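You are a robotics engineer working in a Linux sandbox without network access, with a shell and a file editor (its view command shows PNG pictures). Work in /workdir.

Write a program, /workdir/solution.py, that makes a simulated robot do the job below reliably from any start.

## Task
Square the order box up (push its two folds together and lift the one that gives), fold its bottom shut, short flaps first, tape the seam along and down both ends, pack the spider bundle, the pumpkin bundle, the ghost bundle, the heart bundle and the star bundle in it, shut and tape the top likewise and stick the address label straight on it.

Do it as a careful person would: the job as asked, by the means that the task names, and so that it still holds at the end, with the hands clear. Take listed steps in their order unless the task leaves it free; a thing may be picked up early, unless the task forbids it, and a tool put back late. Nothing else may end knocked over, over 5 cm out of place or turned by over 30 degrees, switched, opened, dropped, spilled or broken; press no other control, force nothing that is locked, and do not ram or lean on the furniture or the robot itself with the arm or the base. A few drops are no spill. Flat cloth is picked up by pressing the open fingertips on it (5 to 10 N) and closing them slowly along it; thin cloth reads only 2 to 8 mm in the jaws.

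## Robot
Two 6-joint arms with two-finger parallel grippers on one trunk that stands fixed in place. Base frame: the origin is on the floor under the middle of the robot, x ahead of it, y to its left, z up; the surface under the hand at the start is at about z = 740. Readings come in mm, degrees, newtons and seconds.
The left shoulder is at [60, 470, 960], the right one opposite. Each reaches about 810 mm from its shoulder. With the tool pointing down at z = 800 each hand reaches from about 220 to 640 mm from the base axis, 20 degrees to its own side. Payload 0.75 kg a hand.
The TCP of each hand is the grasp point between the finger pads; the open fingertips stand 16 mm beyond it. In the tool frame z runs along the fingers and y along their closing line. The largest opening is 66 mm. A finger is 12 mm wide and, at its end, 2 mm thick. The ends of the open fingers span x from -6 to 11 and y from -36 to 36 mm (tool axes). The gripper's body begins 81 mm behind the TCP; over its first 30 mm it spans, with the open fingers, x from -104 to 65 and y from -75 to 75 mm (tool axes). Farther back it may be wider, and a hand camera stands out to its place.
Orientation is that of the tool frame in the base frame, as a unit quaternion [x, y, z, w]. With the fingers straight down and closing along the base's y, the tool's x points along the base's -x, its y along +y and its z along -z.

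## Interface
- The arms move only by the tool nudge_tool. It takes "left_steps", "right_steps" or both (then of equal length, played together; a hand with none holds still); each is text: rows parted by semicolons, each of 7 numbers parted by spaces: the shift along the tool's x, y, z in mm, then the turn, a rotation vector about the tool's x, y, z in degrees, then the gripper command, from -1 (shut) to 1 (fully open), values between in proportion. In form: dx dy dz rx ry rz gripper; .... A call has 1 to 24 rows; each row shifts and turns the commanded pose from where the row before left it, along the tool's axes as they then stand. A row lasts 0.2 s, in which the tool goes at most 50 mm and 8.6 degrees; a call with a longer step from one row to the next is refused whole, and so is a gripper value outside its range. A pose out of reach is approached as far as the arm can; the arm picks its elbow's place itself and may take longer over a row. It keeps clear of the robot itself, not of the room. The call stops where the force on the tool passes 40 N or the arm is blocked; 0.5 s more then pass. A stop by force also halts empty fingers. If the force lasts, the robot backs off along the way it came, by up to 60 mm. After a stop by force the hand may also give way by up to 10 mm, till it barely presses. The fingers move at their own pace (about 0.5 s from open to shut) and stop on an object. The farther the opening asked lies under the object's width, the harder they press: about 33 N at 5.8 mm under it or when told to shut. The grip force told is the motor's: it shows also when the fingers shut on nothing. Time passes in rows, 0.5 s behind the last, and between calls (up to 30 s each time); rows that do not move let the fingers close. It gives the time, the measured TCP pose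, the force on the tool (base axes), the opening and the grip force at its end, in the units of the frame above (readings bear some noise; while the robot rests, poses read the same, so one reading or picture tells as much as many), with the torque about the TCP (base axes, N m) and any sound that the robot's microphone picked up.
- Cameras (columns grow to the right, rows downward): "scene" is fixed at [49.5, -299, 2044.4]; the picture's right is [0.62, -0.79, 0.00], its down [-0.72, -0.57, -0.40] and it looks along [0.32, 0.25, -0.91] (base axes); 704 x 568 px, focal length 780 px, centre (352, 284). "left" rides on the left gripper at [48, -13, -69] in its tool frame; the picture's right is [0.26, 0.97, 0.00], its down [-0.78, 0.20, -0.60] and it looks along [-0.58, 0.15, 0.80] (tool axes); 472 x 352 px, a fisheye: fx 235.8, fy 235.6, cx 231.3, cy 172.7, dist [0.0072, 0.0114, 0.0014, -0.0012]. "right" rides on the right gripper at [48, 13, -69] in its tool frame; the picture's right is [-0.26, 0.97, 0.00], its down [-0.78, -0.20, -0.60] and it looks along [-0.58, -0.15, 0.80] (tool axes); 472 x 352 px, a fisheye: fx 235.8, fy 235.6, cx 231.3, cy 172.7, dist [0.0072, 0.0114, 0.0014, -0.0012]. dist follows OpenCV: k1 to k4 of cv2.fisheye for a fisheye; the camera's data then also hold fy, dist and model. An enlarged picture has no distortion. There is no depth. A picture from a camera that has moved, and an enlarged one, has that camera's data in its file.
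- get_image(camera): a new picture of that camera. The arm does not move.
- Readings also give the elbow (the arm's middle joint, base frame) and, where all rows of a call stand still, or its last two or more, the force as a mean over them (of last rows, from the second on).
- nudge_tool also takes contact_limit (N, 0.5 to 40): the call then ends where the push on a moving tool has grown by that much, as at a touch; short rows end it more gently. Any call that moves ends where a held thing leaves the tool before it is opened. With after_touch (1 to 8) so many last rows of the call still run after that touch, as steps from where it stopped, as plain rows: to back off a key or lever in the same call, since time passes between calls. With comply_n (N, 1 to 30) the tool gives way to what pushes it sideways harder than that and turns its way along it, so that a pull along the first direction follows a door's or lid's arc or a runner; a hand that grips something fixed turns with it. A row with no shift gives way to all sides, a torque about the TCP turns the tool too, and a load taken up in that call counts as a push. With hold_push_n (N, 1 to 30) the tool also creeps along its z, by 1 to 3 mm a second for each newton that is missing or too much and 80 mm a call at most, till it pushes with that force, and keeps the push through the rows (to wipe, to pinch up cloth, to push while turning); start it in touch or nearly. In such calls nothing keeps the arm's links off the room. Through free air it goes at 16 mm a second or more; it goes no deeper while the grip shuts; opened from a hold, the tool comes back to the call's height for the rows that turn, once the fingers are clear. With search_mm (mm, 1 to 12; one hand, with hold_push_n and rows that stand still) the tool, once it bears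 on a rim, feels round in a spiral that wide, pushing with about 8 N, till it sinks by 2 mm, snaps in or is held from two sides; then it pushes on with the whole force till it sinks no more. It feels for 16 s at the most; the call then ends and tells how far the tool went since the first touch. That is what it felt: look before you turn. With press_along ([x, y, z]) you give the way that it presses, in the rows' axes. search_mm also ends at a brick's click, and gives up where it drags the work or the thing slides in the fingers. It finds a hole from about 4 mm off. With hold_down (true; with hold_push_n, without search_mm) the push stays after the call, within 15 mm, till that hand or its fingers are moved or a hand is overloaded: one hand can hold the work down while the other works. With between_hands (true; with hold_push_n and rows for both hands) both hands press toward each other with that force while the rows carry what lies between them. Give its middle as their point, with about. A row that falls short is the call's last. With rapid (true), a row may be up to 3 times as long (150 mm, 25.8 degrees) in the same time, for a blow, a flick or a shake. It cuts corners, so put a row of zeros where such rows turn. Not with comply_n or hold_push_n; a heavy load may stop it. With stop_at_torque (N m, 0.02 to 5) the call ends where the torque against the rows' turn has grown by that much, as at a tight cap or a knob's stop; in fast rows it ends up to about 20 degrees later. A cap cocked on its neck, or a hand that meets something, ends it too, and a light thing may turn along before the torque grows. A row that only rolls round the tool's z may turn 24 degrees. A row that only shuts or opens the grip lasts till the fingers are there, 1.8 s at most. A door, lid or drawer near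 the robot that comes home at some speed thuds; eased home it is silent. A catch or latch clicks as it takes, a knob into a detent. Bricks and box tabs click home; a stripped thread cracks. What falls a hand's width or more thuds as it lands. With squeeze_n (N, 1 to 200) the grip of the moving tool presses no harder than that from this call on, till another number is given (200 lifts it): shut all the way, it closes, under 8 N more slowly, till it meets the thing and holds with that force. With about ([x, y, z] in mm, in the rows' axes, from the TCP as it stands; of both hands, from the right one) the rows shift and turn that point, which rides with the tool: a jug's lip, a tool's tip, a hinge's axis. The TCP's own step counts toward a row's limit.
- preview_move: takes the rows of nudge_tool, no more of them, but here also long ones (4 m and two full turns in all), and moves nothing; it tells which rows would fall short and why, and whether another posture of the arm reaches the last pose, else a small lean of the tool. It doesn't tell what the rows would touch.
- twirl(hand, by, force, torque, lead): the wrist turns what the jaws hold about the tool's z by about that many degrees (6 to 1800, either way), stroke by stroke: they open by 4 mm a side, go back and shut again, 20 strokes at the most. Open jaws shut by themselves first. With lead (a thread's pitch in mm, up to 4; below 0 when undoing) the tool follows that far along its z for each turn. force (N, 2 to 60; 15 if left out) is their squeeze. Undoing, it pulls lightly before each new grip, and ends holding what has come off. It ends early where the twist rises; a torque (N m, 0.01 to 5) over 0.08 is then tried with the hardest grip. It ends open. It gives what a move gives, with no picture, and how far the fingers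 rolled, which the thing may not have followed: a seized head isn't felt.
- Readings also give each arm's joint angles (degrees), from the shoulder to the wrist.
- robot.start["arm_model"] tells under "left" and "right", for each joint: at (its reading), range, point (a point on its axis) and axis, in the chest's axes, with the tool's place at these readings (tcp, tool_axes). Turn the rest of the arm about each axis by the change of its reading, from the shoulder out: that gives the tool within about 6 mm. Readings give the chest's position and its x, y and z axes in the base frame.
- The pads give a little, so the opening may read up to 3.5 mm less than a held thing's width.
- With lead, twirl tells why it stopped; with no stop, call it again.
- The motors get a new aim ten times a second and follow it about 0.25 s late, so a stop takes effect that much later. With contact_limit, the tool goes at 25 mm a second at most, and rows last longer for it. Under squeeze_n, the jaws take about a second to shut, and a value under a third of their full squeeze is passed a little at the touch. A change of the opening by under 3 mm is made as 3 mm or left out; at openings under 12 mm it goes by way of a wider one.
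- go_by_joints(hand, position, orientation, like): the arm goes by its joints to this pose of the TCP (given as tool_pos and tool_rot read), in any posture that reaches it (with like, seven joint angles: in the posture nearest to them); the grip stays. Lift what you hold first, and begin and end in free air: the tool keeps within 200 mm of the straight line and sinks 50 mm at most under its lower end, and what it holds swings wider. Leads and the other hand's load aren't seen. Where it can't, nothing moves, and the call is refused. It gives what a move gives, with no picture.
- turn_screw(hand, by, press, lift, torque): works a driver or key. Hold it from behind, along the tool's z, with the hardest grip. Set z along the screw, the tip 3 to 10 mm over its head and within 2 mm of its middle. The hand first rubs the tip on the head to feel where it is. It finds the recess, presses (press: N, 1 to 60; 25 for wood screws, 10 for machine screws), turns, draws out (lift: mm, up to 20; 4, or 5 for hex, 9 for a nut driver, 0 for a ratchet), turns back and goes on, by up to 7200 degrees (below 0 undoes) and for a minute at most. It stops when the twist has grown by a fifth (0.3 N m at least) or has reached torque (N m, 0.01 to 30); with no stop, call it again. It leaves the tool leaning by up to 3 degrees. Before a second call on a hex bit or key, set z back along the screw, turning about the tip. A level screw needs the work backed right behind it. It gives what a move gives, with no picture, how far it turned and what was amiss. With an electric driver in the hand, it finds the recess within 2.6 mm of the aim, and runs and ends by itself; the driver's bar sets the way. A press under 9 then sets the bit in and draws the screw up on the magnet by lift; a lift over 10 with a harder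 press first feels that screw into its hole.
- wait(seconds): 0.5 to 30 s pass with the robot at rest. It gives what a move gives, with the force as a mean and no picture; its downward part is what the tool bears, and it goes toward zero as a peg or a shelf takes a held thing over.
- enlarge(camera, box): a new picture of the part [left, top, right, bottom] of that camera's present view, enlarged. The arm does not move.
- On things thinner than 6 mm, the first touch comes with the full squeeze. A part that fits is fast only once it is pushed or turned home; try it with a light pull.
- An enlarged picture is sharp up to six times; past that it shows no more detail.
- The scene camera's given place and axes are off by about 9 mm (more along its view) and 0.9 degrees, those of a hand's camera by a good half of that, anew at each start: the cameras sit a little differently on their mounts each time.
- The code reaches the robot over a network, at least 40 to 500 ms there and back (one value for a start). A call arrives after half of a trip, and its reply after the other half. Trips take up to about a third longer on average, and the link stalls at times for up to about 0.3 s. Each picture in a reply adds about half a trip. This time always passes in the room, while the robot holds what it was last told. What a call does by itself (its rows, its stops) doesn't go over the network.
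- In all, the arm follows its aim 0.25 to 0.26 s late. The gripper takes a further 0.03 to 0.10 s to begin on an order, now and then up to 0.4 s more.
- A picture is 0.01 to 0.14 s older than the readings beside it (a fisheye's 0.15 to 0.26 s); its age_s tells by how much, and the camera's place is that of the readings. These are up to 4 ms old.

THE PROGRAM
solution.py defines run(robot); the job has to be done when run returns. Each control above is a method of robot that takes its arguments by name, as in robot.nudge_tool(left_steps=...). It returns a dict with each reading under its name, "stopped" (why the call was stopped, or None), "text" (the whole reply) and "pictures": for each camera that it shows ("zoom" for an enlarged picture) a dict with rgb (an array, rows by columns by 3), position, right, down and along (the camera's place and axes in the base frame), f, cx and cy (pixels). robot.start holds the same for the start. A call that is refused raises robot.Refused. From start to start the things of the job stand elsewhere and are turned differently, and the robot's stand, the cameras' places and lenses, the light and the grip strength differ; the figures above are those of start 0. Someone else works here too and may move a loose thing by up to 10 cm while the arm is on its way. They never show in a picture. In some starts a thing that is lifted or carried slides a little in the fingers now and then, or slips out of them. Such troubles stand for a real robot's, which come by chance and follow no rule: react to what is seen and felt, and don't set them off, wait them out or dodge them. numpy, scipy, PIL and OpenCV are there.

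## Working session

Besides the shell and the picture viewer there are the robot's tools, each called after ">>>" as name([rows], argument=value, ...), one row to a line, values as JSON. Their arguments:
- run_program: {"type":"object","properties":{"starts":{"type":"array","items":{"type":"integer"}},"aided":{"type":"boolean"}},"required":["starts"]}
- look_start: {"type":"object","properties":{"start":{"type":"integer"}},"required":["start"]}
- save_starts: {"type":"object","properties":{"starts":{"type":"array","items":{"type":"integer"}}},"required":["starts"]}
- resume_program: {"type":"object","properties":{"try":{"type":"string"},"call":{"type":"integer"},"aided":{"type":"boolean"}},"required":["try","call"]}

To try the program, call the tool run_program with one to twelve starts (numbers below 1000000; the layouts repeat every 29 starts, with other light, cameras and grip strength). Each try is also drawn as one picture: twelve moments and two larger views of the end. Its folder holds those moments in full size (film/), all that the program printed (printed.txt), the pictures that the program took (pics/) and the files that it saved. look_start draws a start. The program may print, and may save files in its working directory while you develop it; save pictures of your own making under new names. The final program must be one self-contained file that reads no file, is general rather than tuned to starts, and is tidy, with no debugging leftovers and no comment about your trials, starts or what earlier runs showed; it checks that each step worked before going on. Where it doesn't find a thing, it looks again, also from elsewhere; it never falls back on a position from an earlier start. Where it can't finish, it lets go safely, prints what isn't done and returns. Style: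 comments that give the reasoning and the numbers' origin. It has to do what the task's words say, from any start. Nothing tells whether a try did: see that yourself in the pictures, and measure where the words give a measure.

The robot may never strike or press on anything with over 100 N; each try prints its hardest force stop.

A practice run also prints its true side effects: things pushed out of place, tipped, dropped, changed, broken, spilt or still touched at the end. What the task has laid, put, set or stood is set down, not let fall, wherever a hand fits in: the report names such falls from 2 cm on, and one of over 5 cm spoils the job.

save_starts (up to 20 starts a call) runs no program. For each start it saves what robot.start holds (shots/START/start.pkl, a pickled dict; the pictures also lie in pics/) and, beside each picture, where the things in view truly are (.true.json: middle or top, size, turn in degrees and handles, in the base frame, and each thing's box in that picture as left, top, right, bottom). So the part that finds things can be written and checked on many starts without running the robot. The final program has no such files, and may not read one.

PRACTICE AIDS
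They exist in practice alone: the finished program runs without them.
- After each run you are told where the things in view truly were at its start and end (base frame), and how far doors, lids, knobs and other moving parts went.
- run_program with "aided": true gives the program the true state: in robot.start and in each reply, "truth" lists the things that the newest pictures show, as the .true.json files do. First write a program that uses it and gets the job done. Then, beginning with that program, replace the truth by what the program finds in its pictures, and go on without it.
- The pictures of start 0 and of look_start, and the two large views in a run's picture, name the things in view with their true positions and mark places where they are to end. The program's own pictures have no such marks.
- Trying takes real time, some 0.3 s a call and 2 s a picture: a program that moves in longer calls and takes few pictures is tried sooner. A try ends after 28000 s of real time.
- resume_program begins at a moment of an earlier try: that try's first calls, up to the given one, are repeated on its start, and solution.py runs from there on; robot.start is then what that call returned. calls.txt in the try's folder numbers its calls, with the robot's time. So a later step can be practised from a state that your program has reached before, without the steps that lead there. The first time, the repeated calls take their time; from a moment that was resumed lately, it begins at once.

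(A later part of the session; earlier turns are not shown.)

```bash
cd /workdir; for s in 29; do ./lg 074_$s 900 '^$' 330 | sed 's/ w [0-9]*//g; s/attempt\///' | cut -c1-200 | awk '/===== 2/{f=1} f' | grep -v "to/travel\|back_off\|!!" | head -28; echo; done; for s in 31 36 37; do ./lg 074_$s 900 '^$' 330 | sed 's/ w [0-9]*//g; s/attempt\///' | cut -c1-200 | grep -v '!!' | grep -B5 -m1 -A1 STOP; echo; done; grep -m3 -h feel_down runs/074_start29/log.txt; cat mock/a.txt | cut -c1-330
```

```text
30 ===== 2 square
30 room [455.7 -23.8 -77.2] -8.6 (([412.9, -53.6, -102. ]), (-1.1))
30 leans {'left': ([-85., 0., 0.]), 'right': ([215., 0., 0.])} [(6.6), (7.0)]
35 fit l+r+s ok 206 0.96 s8 [457.1 -21.6 -77.1] shear 2 [-1. -0. 1. 1.] | true front [457. -23. 742.] yaw -78.0 tilt 0 b=178 l=2
36 open_folds/make_room l [437 61 763] err [0.3 1.9 -1. ] F [2 -1 1] | r [503 -232 764] err [-0.6 1.1 0.3] F [1 1 1]
38 open_folds/make_room l [435 33 749] err [4.1 3.6 -0.3] F [-3 7 8] | r [381 -260 762] err [12.9 3.7 13.1] F [9 3 12]
39 open_folds/make_room l [429 30 833] err [-1.6 0.9 -5.6] F [0 1 -2] | r [370 -263 840] err [1.4 0.7 1.1] F [0 0 -3]
42 fit l+r+s ok 198 0.93 s9 [420.6 -52.5 -100.9] shear 2 [-1. -0. 1. 2.] | true front [420. -55. 742.] yaw -101.0 tilt 0 b=178 l=2
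42 room [420.6 -52.5 -100.9] -14.8 (([384.2, -36.6, -96. ]), (-1.7))
42 leans {'left': ([-85., 0., 0.]), 'right': ([215., 0., 0.])} [(6.6), (7.0)]
47 fit l+r+s ok 217 0.95 s4 [420.9 -51.9 -100.9] shear 2 [-2. -0. 2. 2.] | true front [420. -55. 742.] yaw -101.0 tilt 0 b=178 l=2
48 open_folds/make_room l [437 31 764] err [0. -0.4 0.1] F [2 -2 1] | r [380 -265 765] err [-0.2 -1.1 1.2] F [0 1 3]
49 open_folds/make_room l [401 49 753] err [8. 1.2 3.9] F [8 -6 6] | r [373 -251 760] err [11. -0.8 10.8] F [9 -2 14]
50 open_folds/make_room l [394 48 835] err [0.7 -0.3 -4.2] F [1 0 -3] | r [361 -249 837] err [-0.3 1.1 -2.2] F [-2 0 -3]
53 fit l+r+s ok 221 0.91 s3 [391.5 -34.4 -97.7] shear 2 [-2. -0. 2. 2.] | true front [391. -38. 742.] yaw -98.0 tilt 0 b=178 l=2
53 room [391.5 -34.4 -97.7] -3.1 None
58 fit l+r+s ok 296 0.95 s3 [392. -33.4 -97.7] shear 2 [-2. 1. 2. 3.] | true front [391. -38. 742.] yaw -98.0 tilt 0 b=178 l=2 r=2
59 open_folds l [412 90 757] err [2.8 -0.9 4.7] F [0 0 2] | r [355 -307 752] err [0.1 -0.7 -0.1] F [-3 0 2]
60 STOP stopped in row 3 (right hand): the force on the tool passed its limit at 42 N (the readings are from after the stop); the commanded pose is now the me
60 open_folds/feel_down l [409 90 743] err [0. 0. 0.] F [-1 0 0] | r [360 -304 752] err [0. 0. 0.] F [0 0 1]
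60 stopped in row 3 (right hand): the force on the tool passed its limit at 42 N (the readings are from after the stop); the commanded pose is now the measured one; trying again
69 fit s ok 218 1.00 s0 [392.3 -27.7 -97.7] shear 4 [1. 3. 2. 3.] | true front [392. -33. 742.] yaw -98.0 tilt 0 
69 fit s ok 213 0.99 s4 [392.1 -27.1 -97.9] shear 10 [-1. 1. 3. 5.] | true front [392. -33. 742.] yaw -98.0 tilt 0 
69 fit s ok 213 1.00 s19 [391.6 -27. -97.9] shear 11 [1. 1. 3. 5.] | true front [392. -33. 742.] yaw -98.0 tilt 0 
69 fit s ok 192 0.77 s26 [389.7 -30.9 -98.2] shear 28 [12. -6. 2. 1.] | true front [392. -33. 742.] yaw -98.0 tilt 0 
69 fit s BAD 156 0.53 s8 [392. -33.4 -97.7] shear 85 [-2. 1. 2. 3.] | true front [392. -33. 742.] yaw -98.0 tilt 0 
69 room [392.3 -27.7 -97.7] -3.6 None
74 fit l+r+s ok 298 0.97 s1 [392.3 -27.5 -97.7] shear 4 [1. 3. 3. 3.] | true front [392. -33. 742.] yaw -98.0 tilt 0 b=178 l=2 r=2

74 bend_walls l [448 -12 765] err [3.1 -2.8 13.4] F [-7 6 2] | r [325 -349 790] err [-1.5 1.1 -0.3] F [0 0 2]
75 bend_walls l [443 -17 741] err [1.8 3.9 1. ] F [-4 9 4] | r [338 -322 787] err [1. -0.4 -0. ] F [-2 -2 2]
76 bend_walls l [443 -17 741] err [2.1 3.8 0.7] F [-2 12 8] | r [373 -244 879] err [5.2 -11.6 2.5] F [-12 -25 14]
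77 peek front [409. -127. 747.] yaw -108.0 tilt 2 b=112 l=68 r=68
78 bend_walls l [443 -17 741] err [2.1 3.8 0.7] F [-3 12 7] | r [373 -242 879] err [3.2 -16. 1.1] F [-11 -30 22]
79 STOP stopped in row 3 (right hand): the force on the tool passed its limit at 40 N (the readings are from after the stop); the commanded pose is now the me
79 bend_walls l [446 -12 741] err [0. 0. 0.] F [-6 9 -2] | r [376 -242 879] err [0. 0. 0.] F [2 -2 2]

73 open_folds l [400 -104 827] err [-0.9 0.3 -4.1] F [0 -1 -2] | r [378 -505 862] err [0.2 -1.5 -0.9] F [0 1 -2]
74 to/travel l [395 -105 837] err [-1. -1.9 7. ] F [-5 8 0]
75 to/travel r [378 -467 859] err [-1.4 -0.1 -0.2] F [1 -1 3]
78 fit l+r+s ok 248 0.86 s1 [390.2 -229.4 -92.9] shear 21 [2. -1. -4. 1.] | true front [392. -228. 742.] yaw -93.0 tilt 0 b=160 l=20 r=20
79 bend_walls l [396 -108 752] err [-0.3 -0.3 0.1] F [-6 6 2] | r [379 -466 791] err [1.1 1.5 0.1] F [2 0 2]
80 STOP stopped in row 7 (left hand): the force on the tool passed its limit at 40 N (the readings are from after the stop); the commanded pose is now the mea
80 bend_walls l [397 -111 742] err [0. 0. 0.] F [0 0 1] | r [380 -441 787] err [0. 0. 0.] F [0 1 -1]

59 open_folds r [405 -470 745] err [-1.2 0.7 -0. ] F [0 0 2]
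60 open_folds l [418 -91 739] err [1.9 2.4 0.2] F [-5 13 8]
61 open_folds r [407 -468 745] err [1.1 -7.5 0.1] F [2 -10 0]
62 open_folds l [419 -92 739] err [2.4 1.7 0.4] F [-8 27 11] | r [403 -467 746] err [-2.7 -3.2 0.8] F [-2 -18 0]
63 open_folds l [419 -92 739] err [2.5 1.4 0.5] F [-7 27 10] | r [402 -466 747] err [-3.9 -3. 2. ] F [0 -20 -2]
64 STOP stopped in row 1 (left hand): the force on the tool passed its limit at 40 N (the readings are from after the stop); the commanded pose is now the mea
64 open_folds l [420 -92 739] err [0. 0. 0.] F [-4 4 0] | r [403 -467 748] err [0. 0. 0.] F [1 -1 -1]

60 open_folds/feel_down l [409  90 743] err [0. 0. 0.] F [-1  0  0] w 0 q [38 42 92 40 38  1] | r [ 360 -304  752] err [0. 0. 0.] F [0 0 1] w 0 q [ 14  24 132  66  29 -44]
76 open_folds/feel_down l [409  96 742] err [0. 0. 0.] F [ 0  0 -1] w 0 q [38 41 93 41 37 -1] | r [ 360 -299  751] err [0. 0. 0.] F [0 0 1] w 0 q [ 15  24 131  65  28 -43]
92 open_folds/feel_down l [411  99 744] err [ 1.7 -1.3  1.9] F [-3  3  2] w 0 q [37 41 94 41 37 -1] | r [ 359 -295  749] err [3.8 1.3 7. ] F [-16 -12  28] w 0 q [ 16  25 131  66  28 -43]
0  rows 3256 12s 12/tape_rest/arms=-3 32/tape_rest/arms=-3
1  rows 3234 15s 8/take_gun/r/lean=9 12/tape_rest/arms=-13 15/put_gun_back/r/lean=7 22/take_bundle/l/near=-53 22/hand_over/l/near=-43 23/take_bundle/l/near=-61 23/hand_over/l/near=-52 28/take_gun/r/lean=9 32/tape_rest/arms=-13 35/put_gun_back/r/lean=7
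2  rows 3241 15s 12/tape_rest/arms=-8 32/tape_rest/arms=-8
3  rows 3187 15s 8/take_gun/r/lean=7 12/tape_rest/arms=-2 15/put_gun_back/r/lean=5 28/take_gun/r/lean=7 32/tape_rest/arms=-3 35/put_gun_back/r/lean=5
4  rows 3167 14s 8/take_gun/r/lean=3 12/tape_rest/arms=-9 15/put_gun_back/r/lean=3 26/fold_long_flaps/arms=0 28/take_gun/r/lean=3 32/tape_rest/arms=-10 35/put_gun_back/r/lean=3
5  rows 3223 12s 
6 FAILED 8 gun the right hand cannot turn on to [ 394. -471.  745.] ['take_gun'] rows 696 2s 8/take_gun/r/lean=7
7  rows 3230 13s 12/tape_rest/arms=-4 19/take_bundle/l/near=-9 32/tape_rest/arms=-5
8  rows 3277 15s 9/hold_flaps/l/lean=4 12/tape_rest/l/lean=3 12/tape_rest/arms=-9 32/tape_rest/l/lean=3 32/tape_rest/arms=-9
9  rows 3366 16s 2/make_room/l/near=-7 12/tape_rest/arms=-3 32/tape_rest/arms=-4
10  rows 3187 12s 8/take_gun/r/lean=5 12/tape_rest/arms=-7 15/put_gun_back/r/lean=4 28/take_gun/r/lean=5 32/tape_rest/arms=-7 35/put_gun_back/r/lean=4
11  rows 3230 15s 12/tape_rest/arms=-9 30/tape_start/r/near=-6 31/tape_first/r/near=-9 32/tape_rest/arms=-8
12  rows 3277 13s 8/take_gun/r/lean=9 12/tape_rest/arms=-2 15/put_gun_back/r/lean=7 28/take_gun/r/lean=9 32/tape_rest/arms=-3 35/put_gun_back/r/lean=7
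13  rows 3212 14s 8/take_gun/r/lean=5 12/tape_rest/arms=-7 14/tape_cut/l/lean=3 15/put_gun_back/r/lean=5 19/take_bundle/l/near=-29 19/hand_over/l/near=-15 28/take_gun/r/lean=5 32/tape_rest/arms=-6 35/put_gun_back/r/lean=5
14  rows 3254 12s 12/tape_rest/arms=-2 15/put_gun_back/r/lean=3 19/take_bundle/l/near=-20 19/hand_over/l/near=-11 32/tape_rest/arms=-2 35/put_gun_back/r/lean=3
15  rows 3216 12s 12/tape_rest/arms=-5 26/fold_long_flaps/arms=-1 32/tape_rest/arms=-6
16  rows 3246 14s 8/take_gun/r/lean=6 12/tape_rest/arms=-2 15/put_gun_back/r/lean=5 22/take_bundle/l/near=-40 22/hand_over/l/near=-38 23/take_bundle/l/near=-24 23/hand_over/l/near=-18 28/take_gun/r/lean=6 32/tape_rest/arms=-2 35/put_gun_back/r/lean=5
17  rows 3227 17s 8/take_gun/r/lean=3 12/tape_rest/arms=-3 15/put_gun_back/r/lean=3 28/take_gun/r/lean=3 32/tape_rest/arms=-2 35/put_gun_back/r/lean=3
18  rows 3307 13s 8/take_gun/r/lean=4 12/tape_rest/arms=-8 15/put_gun_back/r/lean=4 28/take_gun/r/lean=4 32/tape_rest/arms=-9 35/put_gun_back/r/lean=4
19  rows 3343 18s 12/tape_rest/arms=-4 32/tape_rest/arms=-4
20  rows 3242 19s 4/lock_square/arms=-1 12/tape_rest/arms=-4 29/hold_flaps/l/lean=3 32/tape_rest/l/lean=5 32/tape_rest/arms=-5
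21  rows 3179 17s 8/take_gun/r/lean=6 12/tape_rest/arms=-4 15/put_gun_back/r/lean=5 28/take_gun/r/lean=6 32/tape_rest/arms=-3 35/put_gun_back/r/lean=5
22  rows 3277 22s 2/bend_walls/l/near=-16 12/tape_rest/arms=-18 32/tape_rest/arms=-18
23  rows 3194 15s 2/open_folds/l/lean=4 2/bend_walls/l/lean=4 2/bend_walls/l/near=-36 12/tape_rest/arms=-9 32/tape_rest/arms=-9
24  rows 3226 17s 38/take_label/r/lean=3
25  rows 3232 19s 32/tape_rest/arms=-1
26  rows 3188 17s 8/take_gun/r/lean=7 15/put_gun_back/r/lean=5 28/take_gun/r/lean=7 35/put_gun_back/r/lean=5
27  rows 3286 14s 
28  rows 3223 12s 
29  rows 3178 12s 12/tape_rest/arms=-1 32/tape_rest/arms=0
30  rows 3183 13s 8/take_gun/r/lean=5 12/tape_rest/arms=-14 15/put_gun_back/r/lean=4 22/take_bundle/l/near=-55 22/hand_over/l/near=-34 23/take_bundle/l/near=-62 23/hand_over/l/near=-54 28/take_gun/r/lean=5 32/tape_rest/arms=-13 35/put_gun_back/r/lean=4
31  rows 3177 12s 12/tape_rest/arms=-8 32/tape_rest/arms=-8
32  rows 3197 16s 8/take_gun/r/lean=9 12/tape_rest/arms=-12 15/put_gun_back/r/lean=7 21/take_bundle/l/lean=4 28/take_gun/r/lean=9 32/tape_rest/arms=-12 35/put_gun_back/r/lean=7
33  rows 3189 12s 8/take_gun/r/lean=3 15/put_gun_back/r/lean=3 28/take_gun/r/lean=3 35/put_gun_back/r/lean=3
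34  rows 3192 16s 12/tape_rest/arms=-6 32/tape_rest/arms=-6
35  rows 3187 14s 8/take_gun/r/lean=9 12/tape_rest/arms=-1 15/put_gun_back/r/lean=6 28/take_gun/r/lean=9 32/tape_rest/arms=-2 35/put_gun_back/r/lean=6
36  rows 3305 15s 12/tape_rest/arms=-9 19/take_bundle/l/near=-9 32/tape_rest/arms=-9
37  rows 3228 18s 
38  rows 3444 17s 12/tape_rest/arms=-5 32/tape_rest/arms=-5
39  rows 3177 11s 8/take_gun/r/lean=4 12/tape_rest/arms=-14 15/put_gun_back/r/lean=4 28/take_gun/r/lean=4 32/tape_rest/arms=-14 35/put_gun_back/r/lean=4
40  rows 3147 16s 12/tape_rest/arms=-11 31/tape_first/r/near=-5 32/tape_rest/arms=-10 34/tape_cut/r/near=-4
41  rows 3249 11s 8/take_gun/r/lean=7 15/put_gun_back/r/lean=5 28/take_gun/r/lean=7 35/put_gun_back/r/lean=5
42  rows 3139 12s 12/tape_rest/l/lean=3 12/tape_rest/arms=-8 14/tape_cut/l/lean=3 19/take_bundle/l/near=-34 19/hand_over/l/near=-22 20/take_bundle/l/near=-5 32/tape_rest/arms=-7
43  rows 3175 11s 12/tape_rest/l/lean=3 12/tape_rest/arms=-12 14/tape_cut/l/lean=4 15/put_gun_back/r/lean=3 19/take_bundle/l/near=-18 19/hand_over/l/near=-9 32/tape_rest/arms=-12 35/put_gun_back/r/lean=3
44  rows 3214 10s 
45  rows 3174 14s 8/take_gun/r/lean=9 12/tape_rest/arms=-3 15/put_gun_back/r/lean=6 22/take_bundle/l/near=-34 22/hand_over/l/near=-22 23/take_bundle/l/near=-24 23/hand_over/l/near=-10 28/take_gun/r/lean=9 32/tape_rest/arms=-3 35/put_gun_back/r/lean=6
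46  rows 3155 13s 8/take_gun/r/lean=4 12/tape_rest/arms=-4 15/put_gun_back/r/lean=4 28/take_gun/r/lean=4 32/tape_rest/arms=-3 35/put_gun_back/r/lean=4
47  rows 3236 13s 8/take_gun/r/lean=9 12/tape_rest/arms=0 15/put_gun_back/r/lean=6 28/take_gun/r/lean=9 32/tape_rest/arms=0 35/put_gun_back/r/lean=6
48  rows 3234 16s 2/bend_walls/l/near=-16 12/tape_rest/arms=-8 32/tape_rest/arms=-9
49  rows 3272 19s 2/open_folds/l/lean=4 2/bend_walls/l/lean=4
50  rows 3184 14s 8/take_gun/r/lean=5 12/tape_rest/arms=-5 15/put_gun_back/r/lean=4 28/take_gun/r/lean=5 32/tape_rest/arms=-5 35/put_gun_back/r/lean=4
51  rows 3263 18s 2/bend_walls/l/near=-24 12/tape_rest/arms=-2 32/tape_rest/arms=-3
52  rows 3178 14s 2/bend_walls/l/near=-27 12/tape_rest/arms=-12 32/tape_rest/arms=-13
53  rows 3206 15s 12/tape_rest/arms=-2 32/tape_rest/arms=-3
54  rows 3225 17s 2/bend_walls/l/near=-4 12/tape_rest/arms=-1 30/tape_start/r/near=-5 31/tape_first/r/near=-7 34/tape_cut/r/near=-8
55  rows 3274 15s 8/take_gun/r/lean=11 12/tape_rest/arms=-14 15/put_gun_back/r/lean=8 28/take_gun/r/lean=11 32/tape_rest/arms=-15 35/put_gun_back/r/lean=8
56  rows 3206 11s 8/take_gun/r/lean=3 12/tape_rest/arms=-5 14/tape_cut/l/lean=3 15/put_gun_back/r/lean=4 28/take_gun/r/lean=3 32/tape_rest/arms=-5 35/put_gun_back/r/lean=4
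57  rows 3219 13s 
```

```bash
cd /workdir; ls; wc -l src/*.py dev/*.py; cat dev/s.py; cat build.sh; cat lg
```

```text
__pycache__
build.sh
dev
lg
mock
mont.py
pics
rl
runs
shots
solution.py
src
src_070
src_073
start0
v
   216 src/1_base.py
   434 src/2_vision.py
   275 src/3_motion.py
   136 src/4_things.py
   212 src/5_poses.py
   858 src/6_job.py
    40 dev/an_ident.py
    19 dev/b1.py
    10 dev/b2.py
     4 dev/b3.py
    11 dev/b4.py
     5 dev/b5.py
     6 dev/b6.py
     8 dev/b7.py
    10 dev/b8.py
    66 dev/base.py
   135 dev/bot0.py
   239 dev/bot1.py
     3 dev/c1.py
    19 dev/c2.py
    34 dev/cal1.py
    30 dev/cal2.py
    21 dev/dry.py
    32 dev/e1.py
    20 dev/e2.py
    29 dev/e3.py
     7 dev/ed.py
   115 dev/fit0.py
    16 dev/g1.py
    14 dev/g2.py
    13 dev/gun.py
   116 dev/hooks.py
    17 dev/lay.py
    50 dev/mock.py
    13 dev/mock_more.py
    39 dev/o1.py
    18 dev/o2.py
    19 dev/o3.py
     9 dev/o4.py
    12 dev/o5.py
    11 dev/o6.py
    10 dev/o7.py
    28 dev/o8.py
     2 dev/o9.py
    22 dev/off.py
    19 dev/p1.py
     9 dev/q1.py
    32 dev/q10.py
    12 dev/q2.py
    10 dev/q3.py
     6 dev/q4.py
    18 dev/q5.py
    29 dev/q6.py
    10 dev/q7.py
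     9 dev/q8.py
    18 dev/q9.py
    17 dev/reach.py
     1 dev/s.py
    22 dev/t1.py
    12 dev/t10.py
     6 dev/t11.py
    24 dev/t2.py
    25 dev/t3.py
    21 dev/t4.py
    22 dev/t5.py
    21 dev/t6.py
    23 dev/t7.py
    33 dev/t8.py
    22 dev/t9.py
    49 dev/tb.py
    12 dev/top.py
    29 dev/truecam.py
    21 dev/vis.py
  3935 total
DEV['stop']=6
#!/bin/sh
# ./build.sh [extra dev files]: src + dev hooks -> solution.py ;  ./build.sh final: src alone
cd /workdir
if [ "$1" = final ]; then cat src/*.py > solution.py; else cat src/*.py dev/hooks.py "$@" > solution.py; fi
python3 -m py_compile solution.py
#!/bin/sh
# lg RUN[_startN] [tail lines] [grep -v pattern] [width]: compact log
case $1 in *_*) f=/workdir/runs/${1%%_*}_start${1##*_}/log.txt;; *) f=$(ls -d /workdir/runs/$1_* | head -1)/log.txt;; esac
sed -e 's/_run_code\///; s/| wall \[[^]]*\] //; s/ \(bt\|ft\|lt\|rt\|bb\|fb\|lb\|rb\)=-\?[01]\b//g; s/\[ */[/g; s/  */ /g; s/np.float64//g; s/array//g; s/ q \[[^]]*\]//g; s/\(\.[0-9]\)[0-9]\{3,\}/\1/g' $f | grep -v "${3:-^$}" | tail -n ${2:-60} | cut -c1-${4:-210}
```

```bash
cd /workdir; cat src/1_base.py src/3_motion.py
```

```text
import contextlib
import copy
import itertools
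import math
import re
from typing import NamedTuple

import cv2
import numpy as np
from scipy.spatial.transform import Rotation

X, Y, Z = np.eye(3)
ZERO = np.zeros(3)
HANDS = ('left', 'right')
TABLE = 740.0


class Trouble(Exception):
    """A step did not go as planned."""


class OutOfReach(Trouble):
    """No posture of the arm gives a pose; nothing has moved."""


# ---------------------------------------------------------------- geometry

def norm(v):
    return np.linalg.norm(v, axis=-1)


def unit(v):
    v = np.asarray(v, float)
    return v / norm(v)[..., None]


def sin(deg):
    return np.sin(np.radians(deg))


def cos(deg):
    return np.cos(np.radians(deg))


def wrap(deg, period=360):
    return (deg + period / 2) % period - period / 2


def heading(deg):
    return np.array([cos(deg), sin(deg), 0.0])


def yaw_of(v):
    return math.degrees(math.atan2(v[1], v[0]))


def level(v):
    return np.asarray(v, float) * [1, 1, 0]


def turn(vector):
    """The rotation matrix of a rotation vector."""
    return cv2.Rodrigues(np.radians(np.asarray(vector, float)))[0]


def turn_of(R):
    """The rotation vector of a rotation matrix."""
    return np.degrees(Rotation.from_matrix(R).as_rotvec())


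def spin(axis, deg):
    """Rotation matrices about the coordinate axis 0, 1 or 2, for any array of angles."""
    i, j = (axis + 1) % 3, (axis + 2) % 3
    R = np.zeros(np.shape(deg) + (3, 3))
    R[..., axis, axis] = 1
    R[..., i, i] = R[..., j, j] = cos(deg)
    R[..., j, i], R[..., i, j] = sin(deg), -sin(deg)
    return R


def frame(z, x=None, y=None):
    """Tool axes with the fingers along z, and x or y as near as may be to the one given."""
    z = unit(z)
    y = unit(np.cross(z, x if y is None else np.cross(y, z)))
    return np.column_stack([np.cross(y, z), y, z])


def leaning(*leans):
    """The fingers' direction when the wrist leans from the vertical by (level direction, angle) pairs."""
    return unit(-Z - sum(d * sin(a) / cos(a) for d, a in leans))


class Pose(NamedTuple):
    """A pose of the point between the fingertips, the opening (None: as it is) and the push to exert."""
    p: np.ndarray
    R: np.ndarray
    gap: float = None
    push: np.ndarray = ZERO

    def moved(self, shift):
        return self._replace(p=self.p + shift)

    def but(self, **changes):
        return self._replace(**changes)

    def toward(self, other, t):
        return Pose(self.p + (other.p - self.p) * t, self.R @ turn(t * turn_of(self.R.T @ other.R)),
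                    self.gap if other.gap is None else other.gap, self.push + (other.push - self.push) * t)

    def steps_to(self, other, mm, deg):
        return math.ceil(max(norm(other.p - self.p) / mm, norm(turn_of(self.R.T @ other.R)) / deg, 1))


class Solids(NamedTuple):
    """Cuboids: their middles, axes and half sizes."""
    middle: np.ndarray
    axes: np.ndarray
    half: np.ndarray

    @staticmethod
    def of(items):
        return Solids(*(np.array(column, float) for column in zip(*items)))

    def placed(self, p, R):
        return Solids(p + self.middle @ R.T, R @ self.axes, self.half)

    def plus(self, other):
        return Solids(*(np.concatenate(pair) for pair in zip(self, other)))

    def footprints(self):
        corners = np.array([[1, 1, 0], [1, -1, 0], [-1, -1, 0], [-1, 1, 0]])
        return [(middle + corners * half @ axes.T)[:, :2] for middle, axes, half in zip(*self)]

    def distance(self, points):
        """From each point to the nearest cuboid; below 0 inside."""
        out = np.abs((points.reshape(-1, 3) - self.middle[:, None]) @ self.axes) - self.half[:, None]
        return (norm(np.maximum(out, 0)) + np.minimum(out.max(-1), 0)).min(0).reshape(points.shape[:-1])

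    def depth(self, eye, rays):
        """How far each ray goes to the first cuboid; infinite if it misses them all."""
        start = (eye - self.middle)[:, None] @ self.axes
        along = rays.reshape(-1, 3) @ self.axes + 1e-12
        a, b = (-self.half[:, None] - start) / along, (self.half[:, None] - start) / along
        enter, leave = np.minimum(a, b).max(-1), np.maximum(a, b).min(-1)
        return np.where((enter < leave) & (enter > 0), enter, np.inf).min(0).reshape(rays.shape[:-1])


# ---------------------------------------------------------------- the arms' build

# Lengths and ranges as robot.start["arm_model"] gives them. The fingertips are 16 mm beyond the TCP.
SIDE = {'left': 1, 'right': -1}
SHOULDER = {hand: np.array([60.0, 470.0 * SIDE[hand], 960.0]) for hand in HANDS}
UPPER_ARM, FOREARM, TIP, HAND = np.array([60.0, 0.0, 300.0]), 300.0, 16.0, 215.7
# The wrist's bend is kept on its positive side: rows that pass through zero there shift the command.
RANGE = np.array([[-175, 175], [-104, 70], [2, 178], [-175, 175], [6, 126], [-175, 175]], float)
TOOL_AXES = spin(1, 90)
OPEN = 66.0


def links(hand, q):
    """Elbow, wrist, fingertip and tool axes for any array of six joint angles."""
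    s = -SIDE[hand]
    upper = spin(2, s * q[..., 0]) @ spin(1, q[..., 1])
    lower = upper @ spin(1, q[..., 2] - 90)
    R = lower @ spin(0, s * q[..., 3]) @ spin(1, q[..., 4]) @ spin(0, s * q[..., 5]) @ TOOL_AXES
    elbow = SHOULDER[hand] + upper @ UPPER_ARM
    wrist = elbow + FOREARM * lower[..., 0]
    return elbow, wrist, wrist + HAND * R[..., 2], R


def forward(hand, q):
    return Pose(*links(hand, q)[2:])


def inverse(hand, pose):
    """The joint angles for a pose, or None where the arm is too short (5 mm are kept in hand)."""
    s, upper, offset = -SIDE[hand], norm(UPPER_ARM), yaw_of(UPPER_ARM[[2, 0]])
    w = pose.p - HAND * pose.R[:, 2] - SHOULDER[hand]
    d = norm(w)
    if not 120 < d < upper + FOREARM - 5:
        return None
    q1 = math.degrees(math.acos(w[2] / d) - math.acos((upper ** 2 + d * d - FOREARM ** 2) / (2 * upper * d))) - offset
    q2 = 180 + offset - math.degrees(math.acos((upper ** 2 + FOREARM ** 2 - d * d) / (2 * upper * FOREARM)))
    M = (spin(2, yaw_of(w)) @ spin(1, q1 + q2 - 90)).T @ pose.R @ TOOL_AXES.T
    return np.array([s * yaw_of(w), q1, q2, s * yaw_of([-M[2, 0], M[1, 0]]),
                     math.degrees(math.acos(np.clip(M[0, 0], -1, 1))), s * yaw_of([M[0, 2], M[0, 1]])])


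def spare(q):
    """Degrees to the nearest end of a joint's range."""
    return -math.inf if q is None else float(np.minimum(q - RANGE[:, 0], RANGE[:, 1] - q).min())


def ease_of(q):
    """The same, but counting the elbow as straight at 22 degrees: from there on it gains the hand under 5 mm."""
    return -50 if q is None else min(spare(q), q[2] - 22)


# The hand as balls (x, y, z, radius; tool axes, from the fingertips), after the spans in its description:
# a finger (y from its pad), then the rail, the fisheye camera, the second camera, motor and wrist.
FINGER_BALLS = np.array([[0, 1, -5, 6], [2, 5, -18, 9], [5, 10, -34, 12], [7, 16, -52, 17], [9, 18, -76, 20]], float)
BODY_BALLS = np.array([[0, y, -119, 23] for y in (-53, -26, 0, 26, 53)]
                      + [[46, 0, -94, 25], [-45, 0, -145, 18], [-86, 0, -132, 26], [0, 0, -155, 40], [0, 0, -212, 40]], float)


def balls(hand, q, gap, load=None):
    """Middles and radii of balls that cover the arm, its hand and what that holds."""
    elbow, wrist, p, R = links(hand, q)
    finger = FINGER_BALLS + [0, gap / 2, 0, 0]
    tool = np.vstack([finger, finger * [1, -1, 1, 1], BODY_BALLS] + ([] if load is None else [load]))
    t = np.linspace(0.14, 1, 7)[:, None]
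    arm = [a[..., None, :] + (b - a)[..., None, :] * t for a, b in ((wrist, elbow), (elbow, SHOULDER[hand]))]
    middles = np.concatenate([p[..., None, :] + tool[:, :3] @ np.swapaxes(R, -1, -2), *arm], axis=-2)
    return middles, np.r_[tool[:, 3], [38] * 7, [52] * 7]


# ---------------------------------------------------------------- moving

# The joints are soft. From comparing commands with readings: each stays behind its command by a dead band
# (degrees), sags under the arm's weight (degrees), and gives way to a load by its stiffness (N m / rad).
DEAD_BAND = np.array([0.13, 0.92, 0.5, 0.2, 0.2, 0.35])
SAG = np.array([0.0, 0.85, 0.3, 0.0, 0.1, 0.0])
STIFFNESS = np.array([150.0, 265.0, 170.0, 70.0, 40.0, 12.0])
# Corners of a finger (tool axes, from the tip of its pad), to tell where it shows in its own camera.
FINGER_HULL = np.array([[x, y, z] for z, xs, back in ((1, (-7, 7), 4), (-46, (-9, 24), 22), (-64, (-10, 31), 42), (-101, (-12, 42), 50))
                        for x in xs for y in (-1, back)], float)
# A hand camera's place, and the middle of what it sees past the fingers (tool axes, from the fingertips).
CAMERA = {hand: (np.array([48, -13 * side, -85]), unit([-0.4, 0.1 * side, 0.9])) for hand, side in SIDE.items()}


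class Row(NamedTuple):
    """One step of an arm: the pose meant, its joint readings, the lead over friction, and the pose commanded."""
    aim: Pose
    joints: np.ndarray
    lead: np.ndarray
    command: Pose


class Arm:
    def __init__(self, hand, rig, reply):
        self.hand, self.rig = hand, rig
        self.load = None            # balls round what it holds
        self.contact = ZERO         # where it pushes, in the tool's axes from the fingertips
        self.read(reply)
        self.restart(self.width)

    def read(self, reply):
        R = Rotation.from_quat(reply[self.hand + '_tool_rot']).as_matrix()
        q = np.delete(np.array(reply[self.hand + '_joint angles'], float), 2)
        # The pose is told more finely than the joints.
        fine = inverse(self.hand, Pose(reply[self.hand + '_tool_pos'] + TIP * R[:, 2], R))
        self.q = fine if fine is not None and np.abs(fine - q).max() < 0.3 else q
        self.width = reply[self.hand + '_width']
        self.force = np.array(reply[self.hand + '_wrist_force'], float)

    def restart(self, gap, sag=SAG):
        """Take the command, which is never told, to be what holds the arm where it is."""
        self.sag = SAG.copy()
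        self.row = Row(self.pose.but(gap=gap), self.q, np.zeros(6), forward(self.hand, self.q - sag))

    @property
    def pose(self):
        return self.rig.tool(self.hand, self.q)

    @property
    def aim(self):
        """The last pose asked for, by the newest estimate of the rig."""
        return self.rig.tool(self.hand, self.row.joints).but(gap=self.row.aim.gap, push=self.row.aim.push)

    def balls(self, q=None, gap=None):
        return balls(self.hand, (self.q if q is None else q) + self.rig.x[Rig.PART[self.hand][:6]],
                     self.row.aim.gap if gap is None else gap, self.load)

    def reaches(self, *poses, degrees=5):
        joints = [self.rig.joints(self.hand, pose) for pose in poses]
        return all(spare(q) > degrees for q in joints) and (np.abs(np.diff(joints, axis=0)) < 120).all()

    def posture(self, pose):
        """The joint readings for a pose. Where the arm falls a little short, the hand leans about its contact."""
        for deg in range(16):
            leaned = [pose.R @ turn(deg * heading(way)) for way in range(0, 360 if deg else 1, 20)]
            postures = [self.rig.joints(self.hand, Pose(pose.p + (pose.R - R) @ self.contact, R)) for R in leaned]
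            q = max(postures, key=ease_of)
            if spare(q) > 2:
                if deg: lean_log(self.hand, deg, pose)
                return q
        raise OutOfReach(f'the {self.hand} hand cannot get to {pose.p.round()}')

    def row_to(self, aim, last, q=None):
        """Command beyond the aim by the dead band, against the sag, and by what the push will bend the arm."""
        q = self.posture(aim) if q is None else q
        if np.abs(q - last.joints).max() > 90:
            raise OutOfReach(f'the {self.hand} hand cannot turn on to {aim.p.round()}')
        lead = np.clip(last.lead + 8 * (q - last.joints), -DEAD_BAND, DEAD_BAND)
        _, _, p, R = links(self.hand, q + 0.01 * np.eye(7, 6))
        point = p + R @ self.contact
        torque = (point[:6] - point[6]) @ aim.push / 1000 / math.radians(0.01)
        return Row(aim, q, lead, forward(self.hand, q + lead - self.sag + np.degrees(torque / STIFFNESS)))

    def learn(self):
        """After a move through free air, what is left between aim and reading is sag."""
        self.sag = self.sag + 0.8 * (self.q - self.row.joints)
        if np.abs(self.sag - SAG).max() > 3.5:
            self.restart(self.row.aim.gap)


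class Stopped(Trouble):
    """The robot ended a call early, by force or because something left the fingers."""


class Motion:
    """Both arms, moved in true coordinates."""

    def __init__(self, robot, rig):
        self.robot, self.rig = robot, rig
        self.arm = {hand: Arm(hand, rig, robot.start) for hand in HANDS}
        self.overview = View('scene', robot.start['pictures']['scene'])
        self.sounds = []
        self.random = np.random.default_rng(0)

    def call(self, name, **arguments):
        reply = getattr(self.robot, name)(**arguments)
        if 'left_tool_pos' in reply:
            for arm in self.arm.values():
                arm.read(reply)
        self.sounds += re.findall(r'heard: (.*)', reply['text'])
        return reply

    def go(self, mm=25, deg=6, rest=0, touching=False, **paths):
        """Move one hand or both in straight lines through a pose or a list of poses, by so many mm and degrees a row."""
        paths = {hand: [path] if isinstance(path, Pose) else path for hand, path in paths.items()}
        rows = {hand: [self.arm[hand].row._replace(aim=self.arm[hand].aim)] for hand in paths}
        for goals in zip(*paths.values()):
            starts = [rows[hand][-1].aim for hand in paths]
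            # A push grows by 5 N a row at the most.
            n = max(max(a.steps_to(b, mm, deg), math.ceil(norm(b.push - a.push) / 5)) for a, b in zip(starts, goals))
            for hand, a, b in zip(paths, starts, goals):
                for k in range(1, n + 1):
                    rows[hand].append(self.arm[hand].row_to(a.toward(b, k / n), rows[hand][-1]))
        self.play({hand: path[1:] + path[-1:] * rest for hand, path in rows.items()}, touching)

    def play(self, paths, touching):
        """Send rows, split where a step would pass the robot's limits of 50 mm and 8.6 degrees."""
        steps, last = [], {hand: self.arm[hand].row for hand in paths}
        for rows in zip(*paths.values()):
            n = max(last[hand].command.steps_to(row.command, 45, 8.4) for hand, row in zip(paths, rows))
            steps += [{hand: row._replace(command=last[hand].command.toward(row.command, k / n))
                       for hand, row in zip(paths, rows)} for k in range(1, n + 1)]
            last = steps[-1]
        for first in range(0, len(steps), 24):
            text = {hand: [] for hand in paths}
            for step in steps[first:first + 24]:
                for hand, row in step.items():
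                    a, b = self.arm[hand].row.command, row.command
                    shift = a.R.T @ (b.p - a.p - TIP * (b.R[:, 2] - a.R[:, 2]))
                    grip = np.clip(2 * row.aim.gap / OPEN - 1, -1, 1)
                    text[hand].append(' '.join(f'{v:.3f}' for v in (*shift, *turn_of(a.R.T @ b.R), grip)))
                    self.arm[hand].row = row
            reply = self.call('nudge_tool', **{hand + '_steps': '; '.join(rows) for hand, rows in text.items()})
            if reply['stopped']:
                for hand in paths:
                    self.arm[hand].restart(self.arm[hand].row.aim.gap, sag=0)
                raise Stopped(reply['stopped'])
        if not touching:
            for hand in paths:
                self.arm[hand].learn()

    def settle(self, *hands, mm=1.5):
        """Take up what the last move through free air has left over. A joint that went too far backs off and comes
        again from the same side: turning it round would bring in its friction twice, and that is not known so well."""
        for _ in range(3):
            paths = {}
            for arm in (self.arm[hand] for hand in hands):
                if norm(arm.pose.p - arm.aim.p) > mm:
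                    row, need = arm.row._replace(aim=arm.aim), arm.row.joints - arm.q
                    over = (row.lead * need < 0) & (np.abs(row.lead) > 0.7 * DEAD_BAND)
                    row = row._replace(lead=np.where(over, row.lead, np.clip(row.lead + 8 * need, -DEAD_BAND, DEAD_BAND)))
                    back = arm.row_to(row.aim, row, row.joints - 0.3 * over * np.sign(row.lead))
                    paths[arm.hand] = [back, back, *[arm.row_to(row.aim, back, row.joints)] * 2]
            if paths:
                self.play(paths, False)

    def feel_down(self, **poses):
        """From these poses, lower the hands by small steps until each bears on something. Friction alone shows as 3 N."""
        for _ in range(7):
            self.go(mm=5, touching=True, **poses)
            poses = {hand: pose.moved(-2.5 * Z) for hand, pose in poses.items() if self.arm[hand].force[2] < 8}
            if not poses:
                return
        raise Trouble('the fingers meet nothing')

    def grip(self, **gaps):
        """Open or shut, and give the fingers their half second and the 0.4 s by which they may start late."""
        self.go(rest=3, touching=True, **{hand: self.arm[hand].aim.but(gap=gap) for hand, gap in gaps.items()})

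    def clearance(self, hand, q, things, gap=None):
        """For each posture, the least gap from the arm to the things and to the other arm."""
        middles, radii = self.arm[hand].balls(q, gap)
        others, other_radii = self.arm['right' if hand == 'left' else 'left'].balls()
        between = (norm(middles[..., None, :] - others) - other_radii).min(-1) - 15
        return (np.minimum(things.distance(middles[..., :-3, :]), between[..., :-3]) - radii[:-3]).min(-1)

    def route(self, hand, goal, things, gap):
        """Joint postures from here to the goal that keep clear of the things: straight, else by one or two random stops."""
        start = self.arm[hand].row.joints
        ends = self.clearance(hand, np.array([start, goal]), things, gap)

        def line(a, b):
            return np.linspace(a, b, int(np.abs((b - a) / [2, 2, 2.5, 4, 4, 5]).max()) + 2)[1:]

        def clear(path):
            # 25 mm are kept, but near the ends no more than these have.
            away = [np.abs((path - end) * [1, 1, 1, 0.4, 0.5, 0.2]).max(1) for end in (start, goal)]
            need = np.minimum(25, np.minimum(ends[0] - 3 + away[0], ends[1] - 3 + away[1]))
            return (self.clearance(hand, path, things, gap) > need).all()

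        def by(*stops):
            points = [start, *stops, goal]
            return np.vstack([line(a, b) for a, b in zip(points, points[1:])])

        def stop(near, scale):
            raised = near + scale * (self.random.normal(size=6) * [15, 10, 12, 20, 15, 20] + [0, -12, -8, 0, 0, 0])
            return np.clip(raised, RANGE[:, 0] + 5, RANGE[:, 1] - 5)

        if clear(by()):
            return by()
        for scale in (0.4, 0.7, 1.0, 1.5, 2.0):
            tries = [by(stop(start + (goal - start) * self.random.random(), scale)) for _ in range(25)]
            tries += [by(stop(start, scale), stop(goal, scale)) for _ in range(25)]
            for path in sorted(tries, key=len):
                if clear(path):
                    return path
        raise OutOfReach(f'the {hand} hand finds no free way')

    def travel(self, hand, pose, things, pace=2):
        """Go to a pose by the joints, round the things. The path has a posture every 2 degrees; pace of them make a row."""
        arm = self.arm[hand]
        gap = arm.row.aim.gap if pose.gap is None else pose.gap
        rows = [arm.row]
        for q in self.route(hand, arm.posture(pose), things, max(gap, arm.row.aim.gap))[::-pace][::-1]:
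            rows.append(arm.row_to(self.rig.tool(hand, q).but(gap=gap), rows[-1], q))
        self.play({hand: rows[1:] + rows[-1:]}, False)

    def vantage(self, hand, target, distance, things, wish=None, steep=40):
        """A free pose whose camera looks down on the target, at least so steeply.

        Of many drawn by lot it takes the one nearest to the wished wrist angles, else to the present posture.
        """
        camera, sight = CAMERA[hand]
        found = []
        for R in Rotation.random(3000, random_state=1).as_matrix():
            if (R @ sight)[2] < -sin(steep) and R[2, 2] < -0.3:
                pose = Pose(target - R @ (camera + distance * sight), R, OPEN)
                q = self.rig.joints(hand, pose)
                if spare(q) > 8:
                    cost = norm((q - self.arm[hand].q) * [2, 2, 2, 1, 1, 0.6]) if wish is None else norm(q[3:] - wish)
                    found.append((cost, q, pose))
        for _, q, pose in sorted(found, key=lambda item: item[0]):
            if self.clearance(hand, q, things, OPEN) > 30:
                return pose
        raise OutOfReach(f'the {hand} hand finds no place to look at {target.round()} from')

    def view(self, camera, around=None, masked=HANDS):
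        """A picture, with the robot's parts masked out. Around a point, the scene camera's is enlarged to 520 mm."""
        if camera == 'scene' and around is not None:
            whole = self.overview
            middle = whole.pixels(around, self.rig.eye(whole))
            half = 260 * whole.focal[0] / norm(around - whole.told.p) * np.array([1, 0.81])
            middle = np.clip(middle, half, whole.free.shape[::-1] - half)
            reply = self.call('enlarge', camera=camera, box=[round(v) for v in (*(middle - half), *(middle + half))])
        else:
            reply = self.call('get_image', camera=camera)
        view = View(camera, next(iter(reply['pictures'].values())))
        if camera != 'scene':
            arm = self.arm[camera]
            view.joints, read = arm.q, forward(camera, arm.q)
            view.play = 0.06 * norm(arm.aim.push)       # under a push the links flex beyond what the motors tell
            for side in (-1, 1):
                corners = (FINGER_HULL + [0, arm.width / 2, 0]) * [1, side, 1]
                edges = corners[:, None, None] + (corners[None, :, None] - corners[:, None, None]) * np.linspace(0, 1, 6)[:, None]
                view.hide(read.p + edges.reshape(-1, 3) @ read.R.T, 13)
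            if arm.load is not None:
                view.hide_balls(read.p + arm.load[:, :3] @ read.R.T, arm.load[:, 3] + 8)
            view.free[view.rays(np.stack(np.indices(view.free.shape)[::-1], axis=-1)) @ view.told.R[:, 2] < cos(58)] = 0
        view.eye = self.rig.eye(view)
        for hand in set(masked) - {camera}:
            middles, radii = self.arm[hand].balls()
            view.hide_balls(middles, radii + 14)
        return view
```

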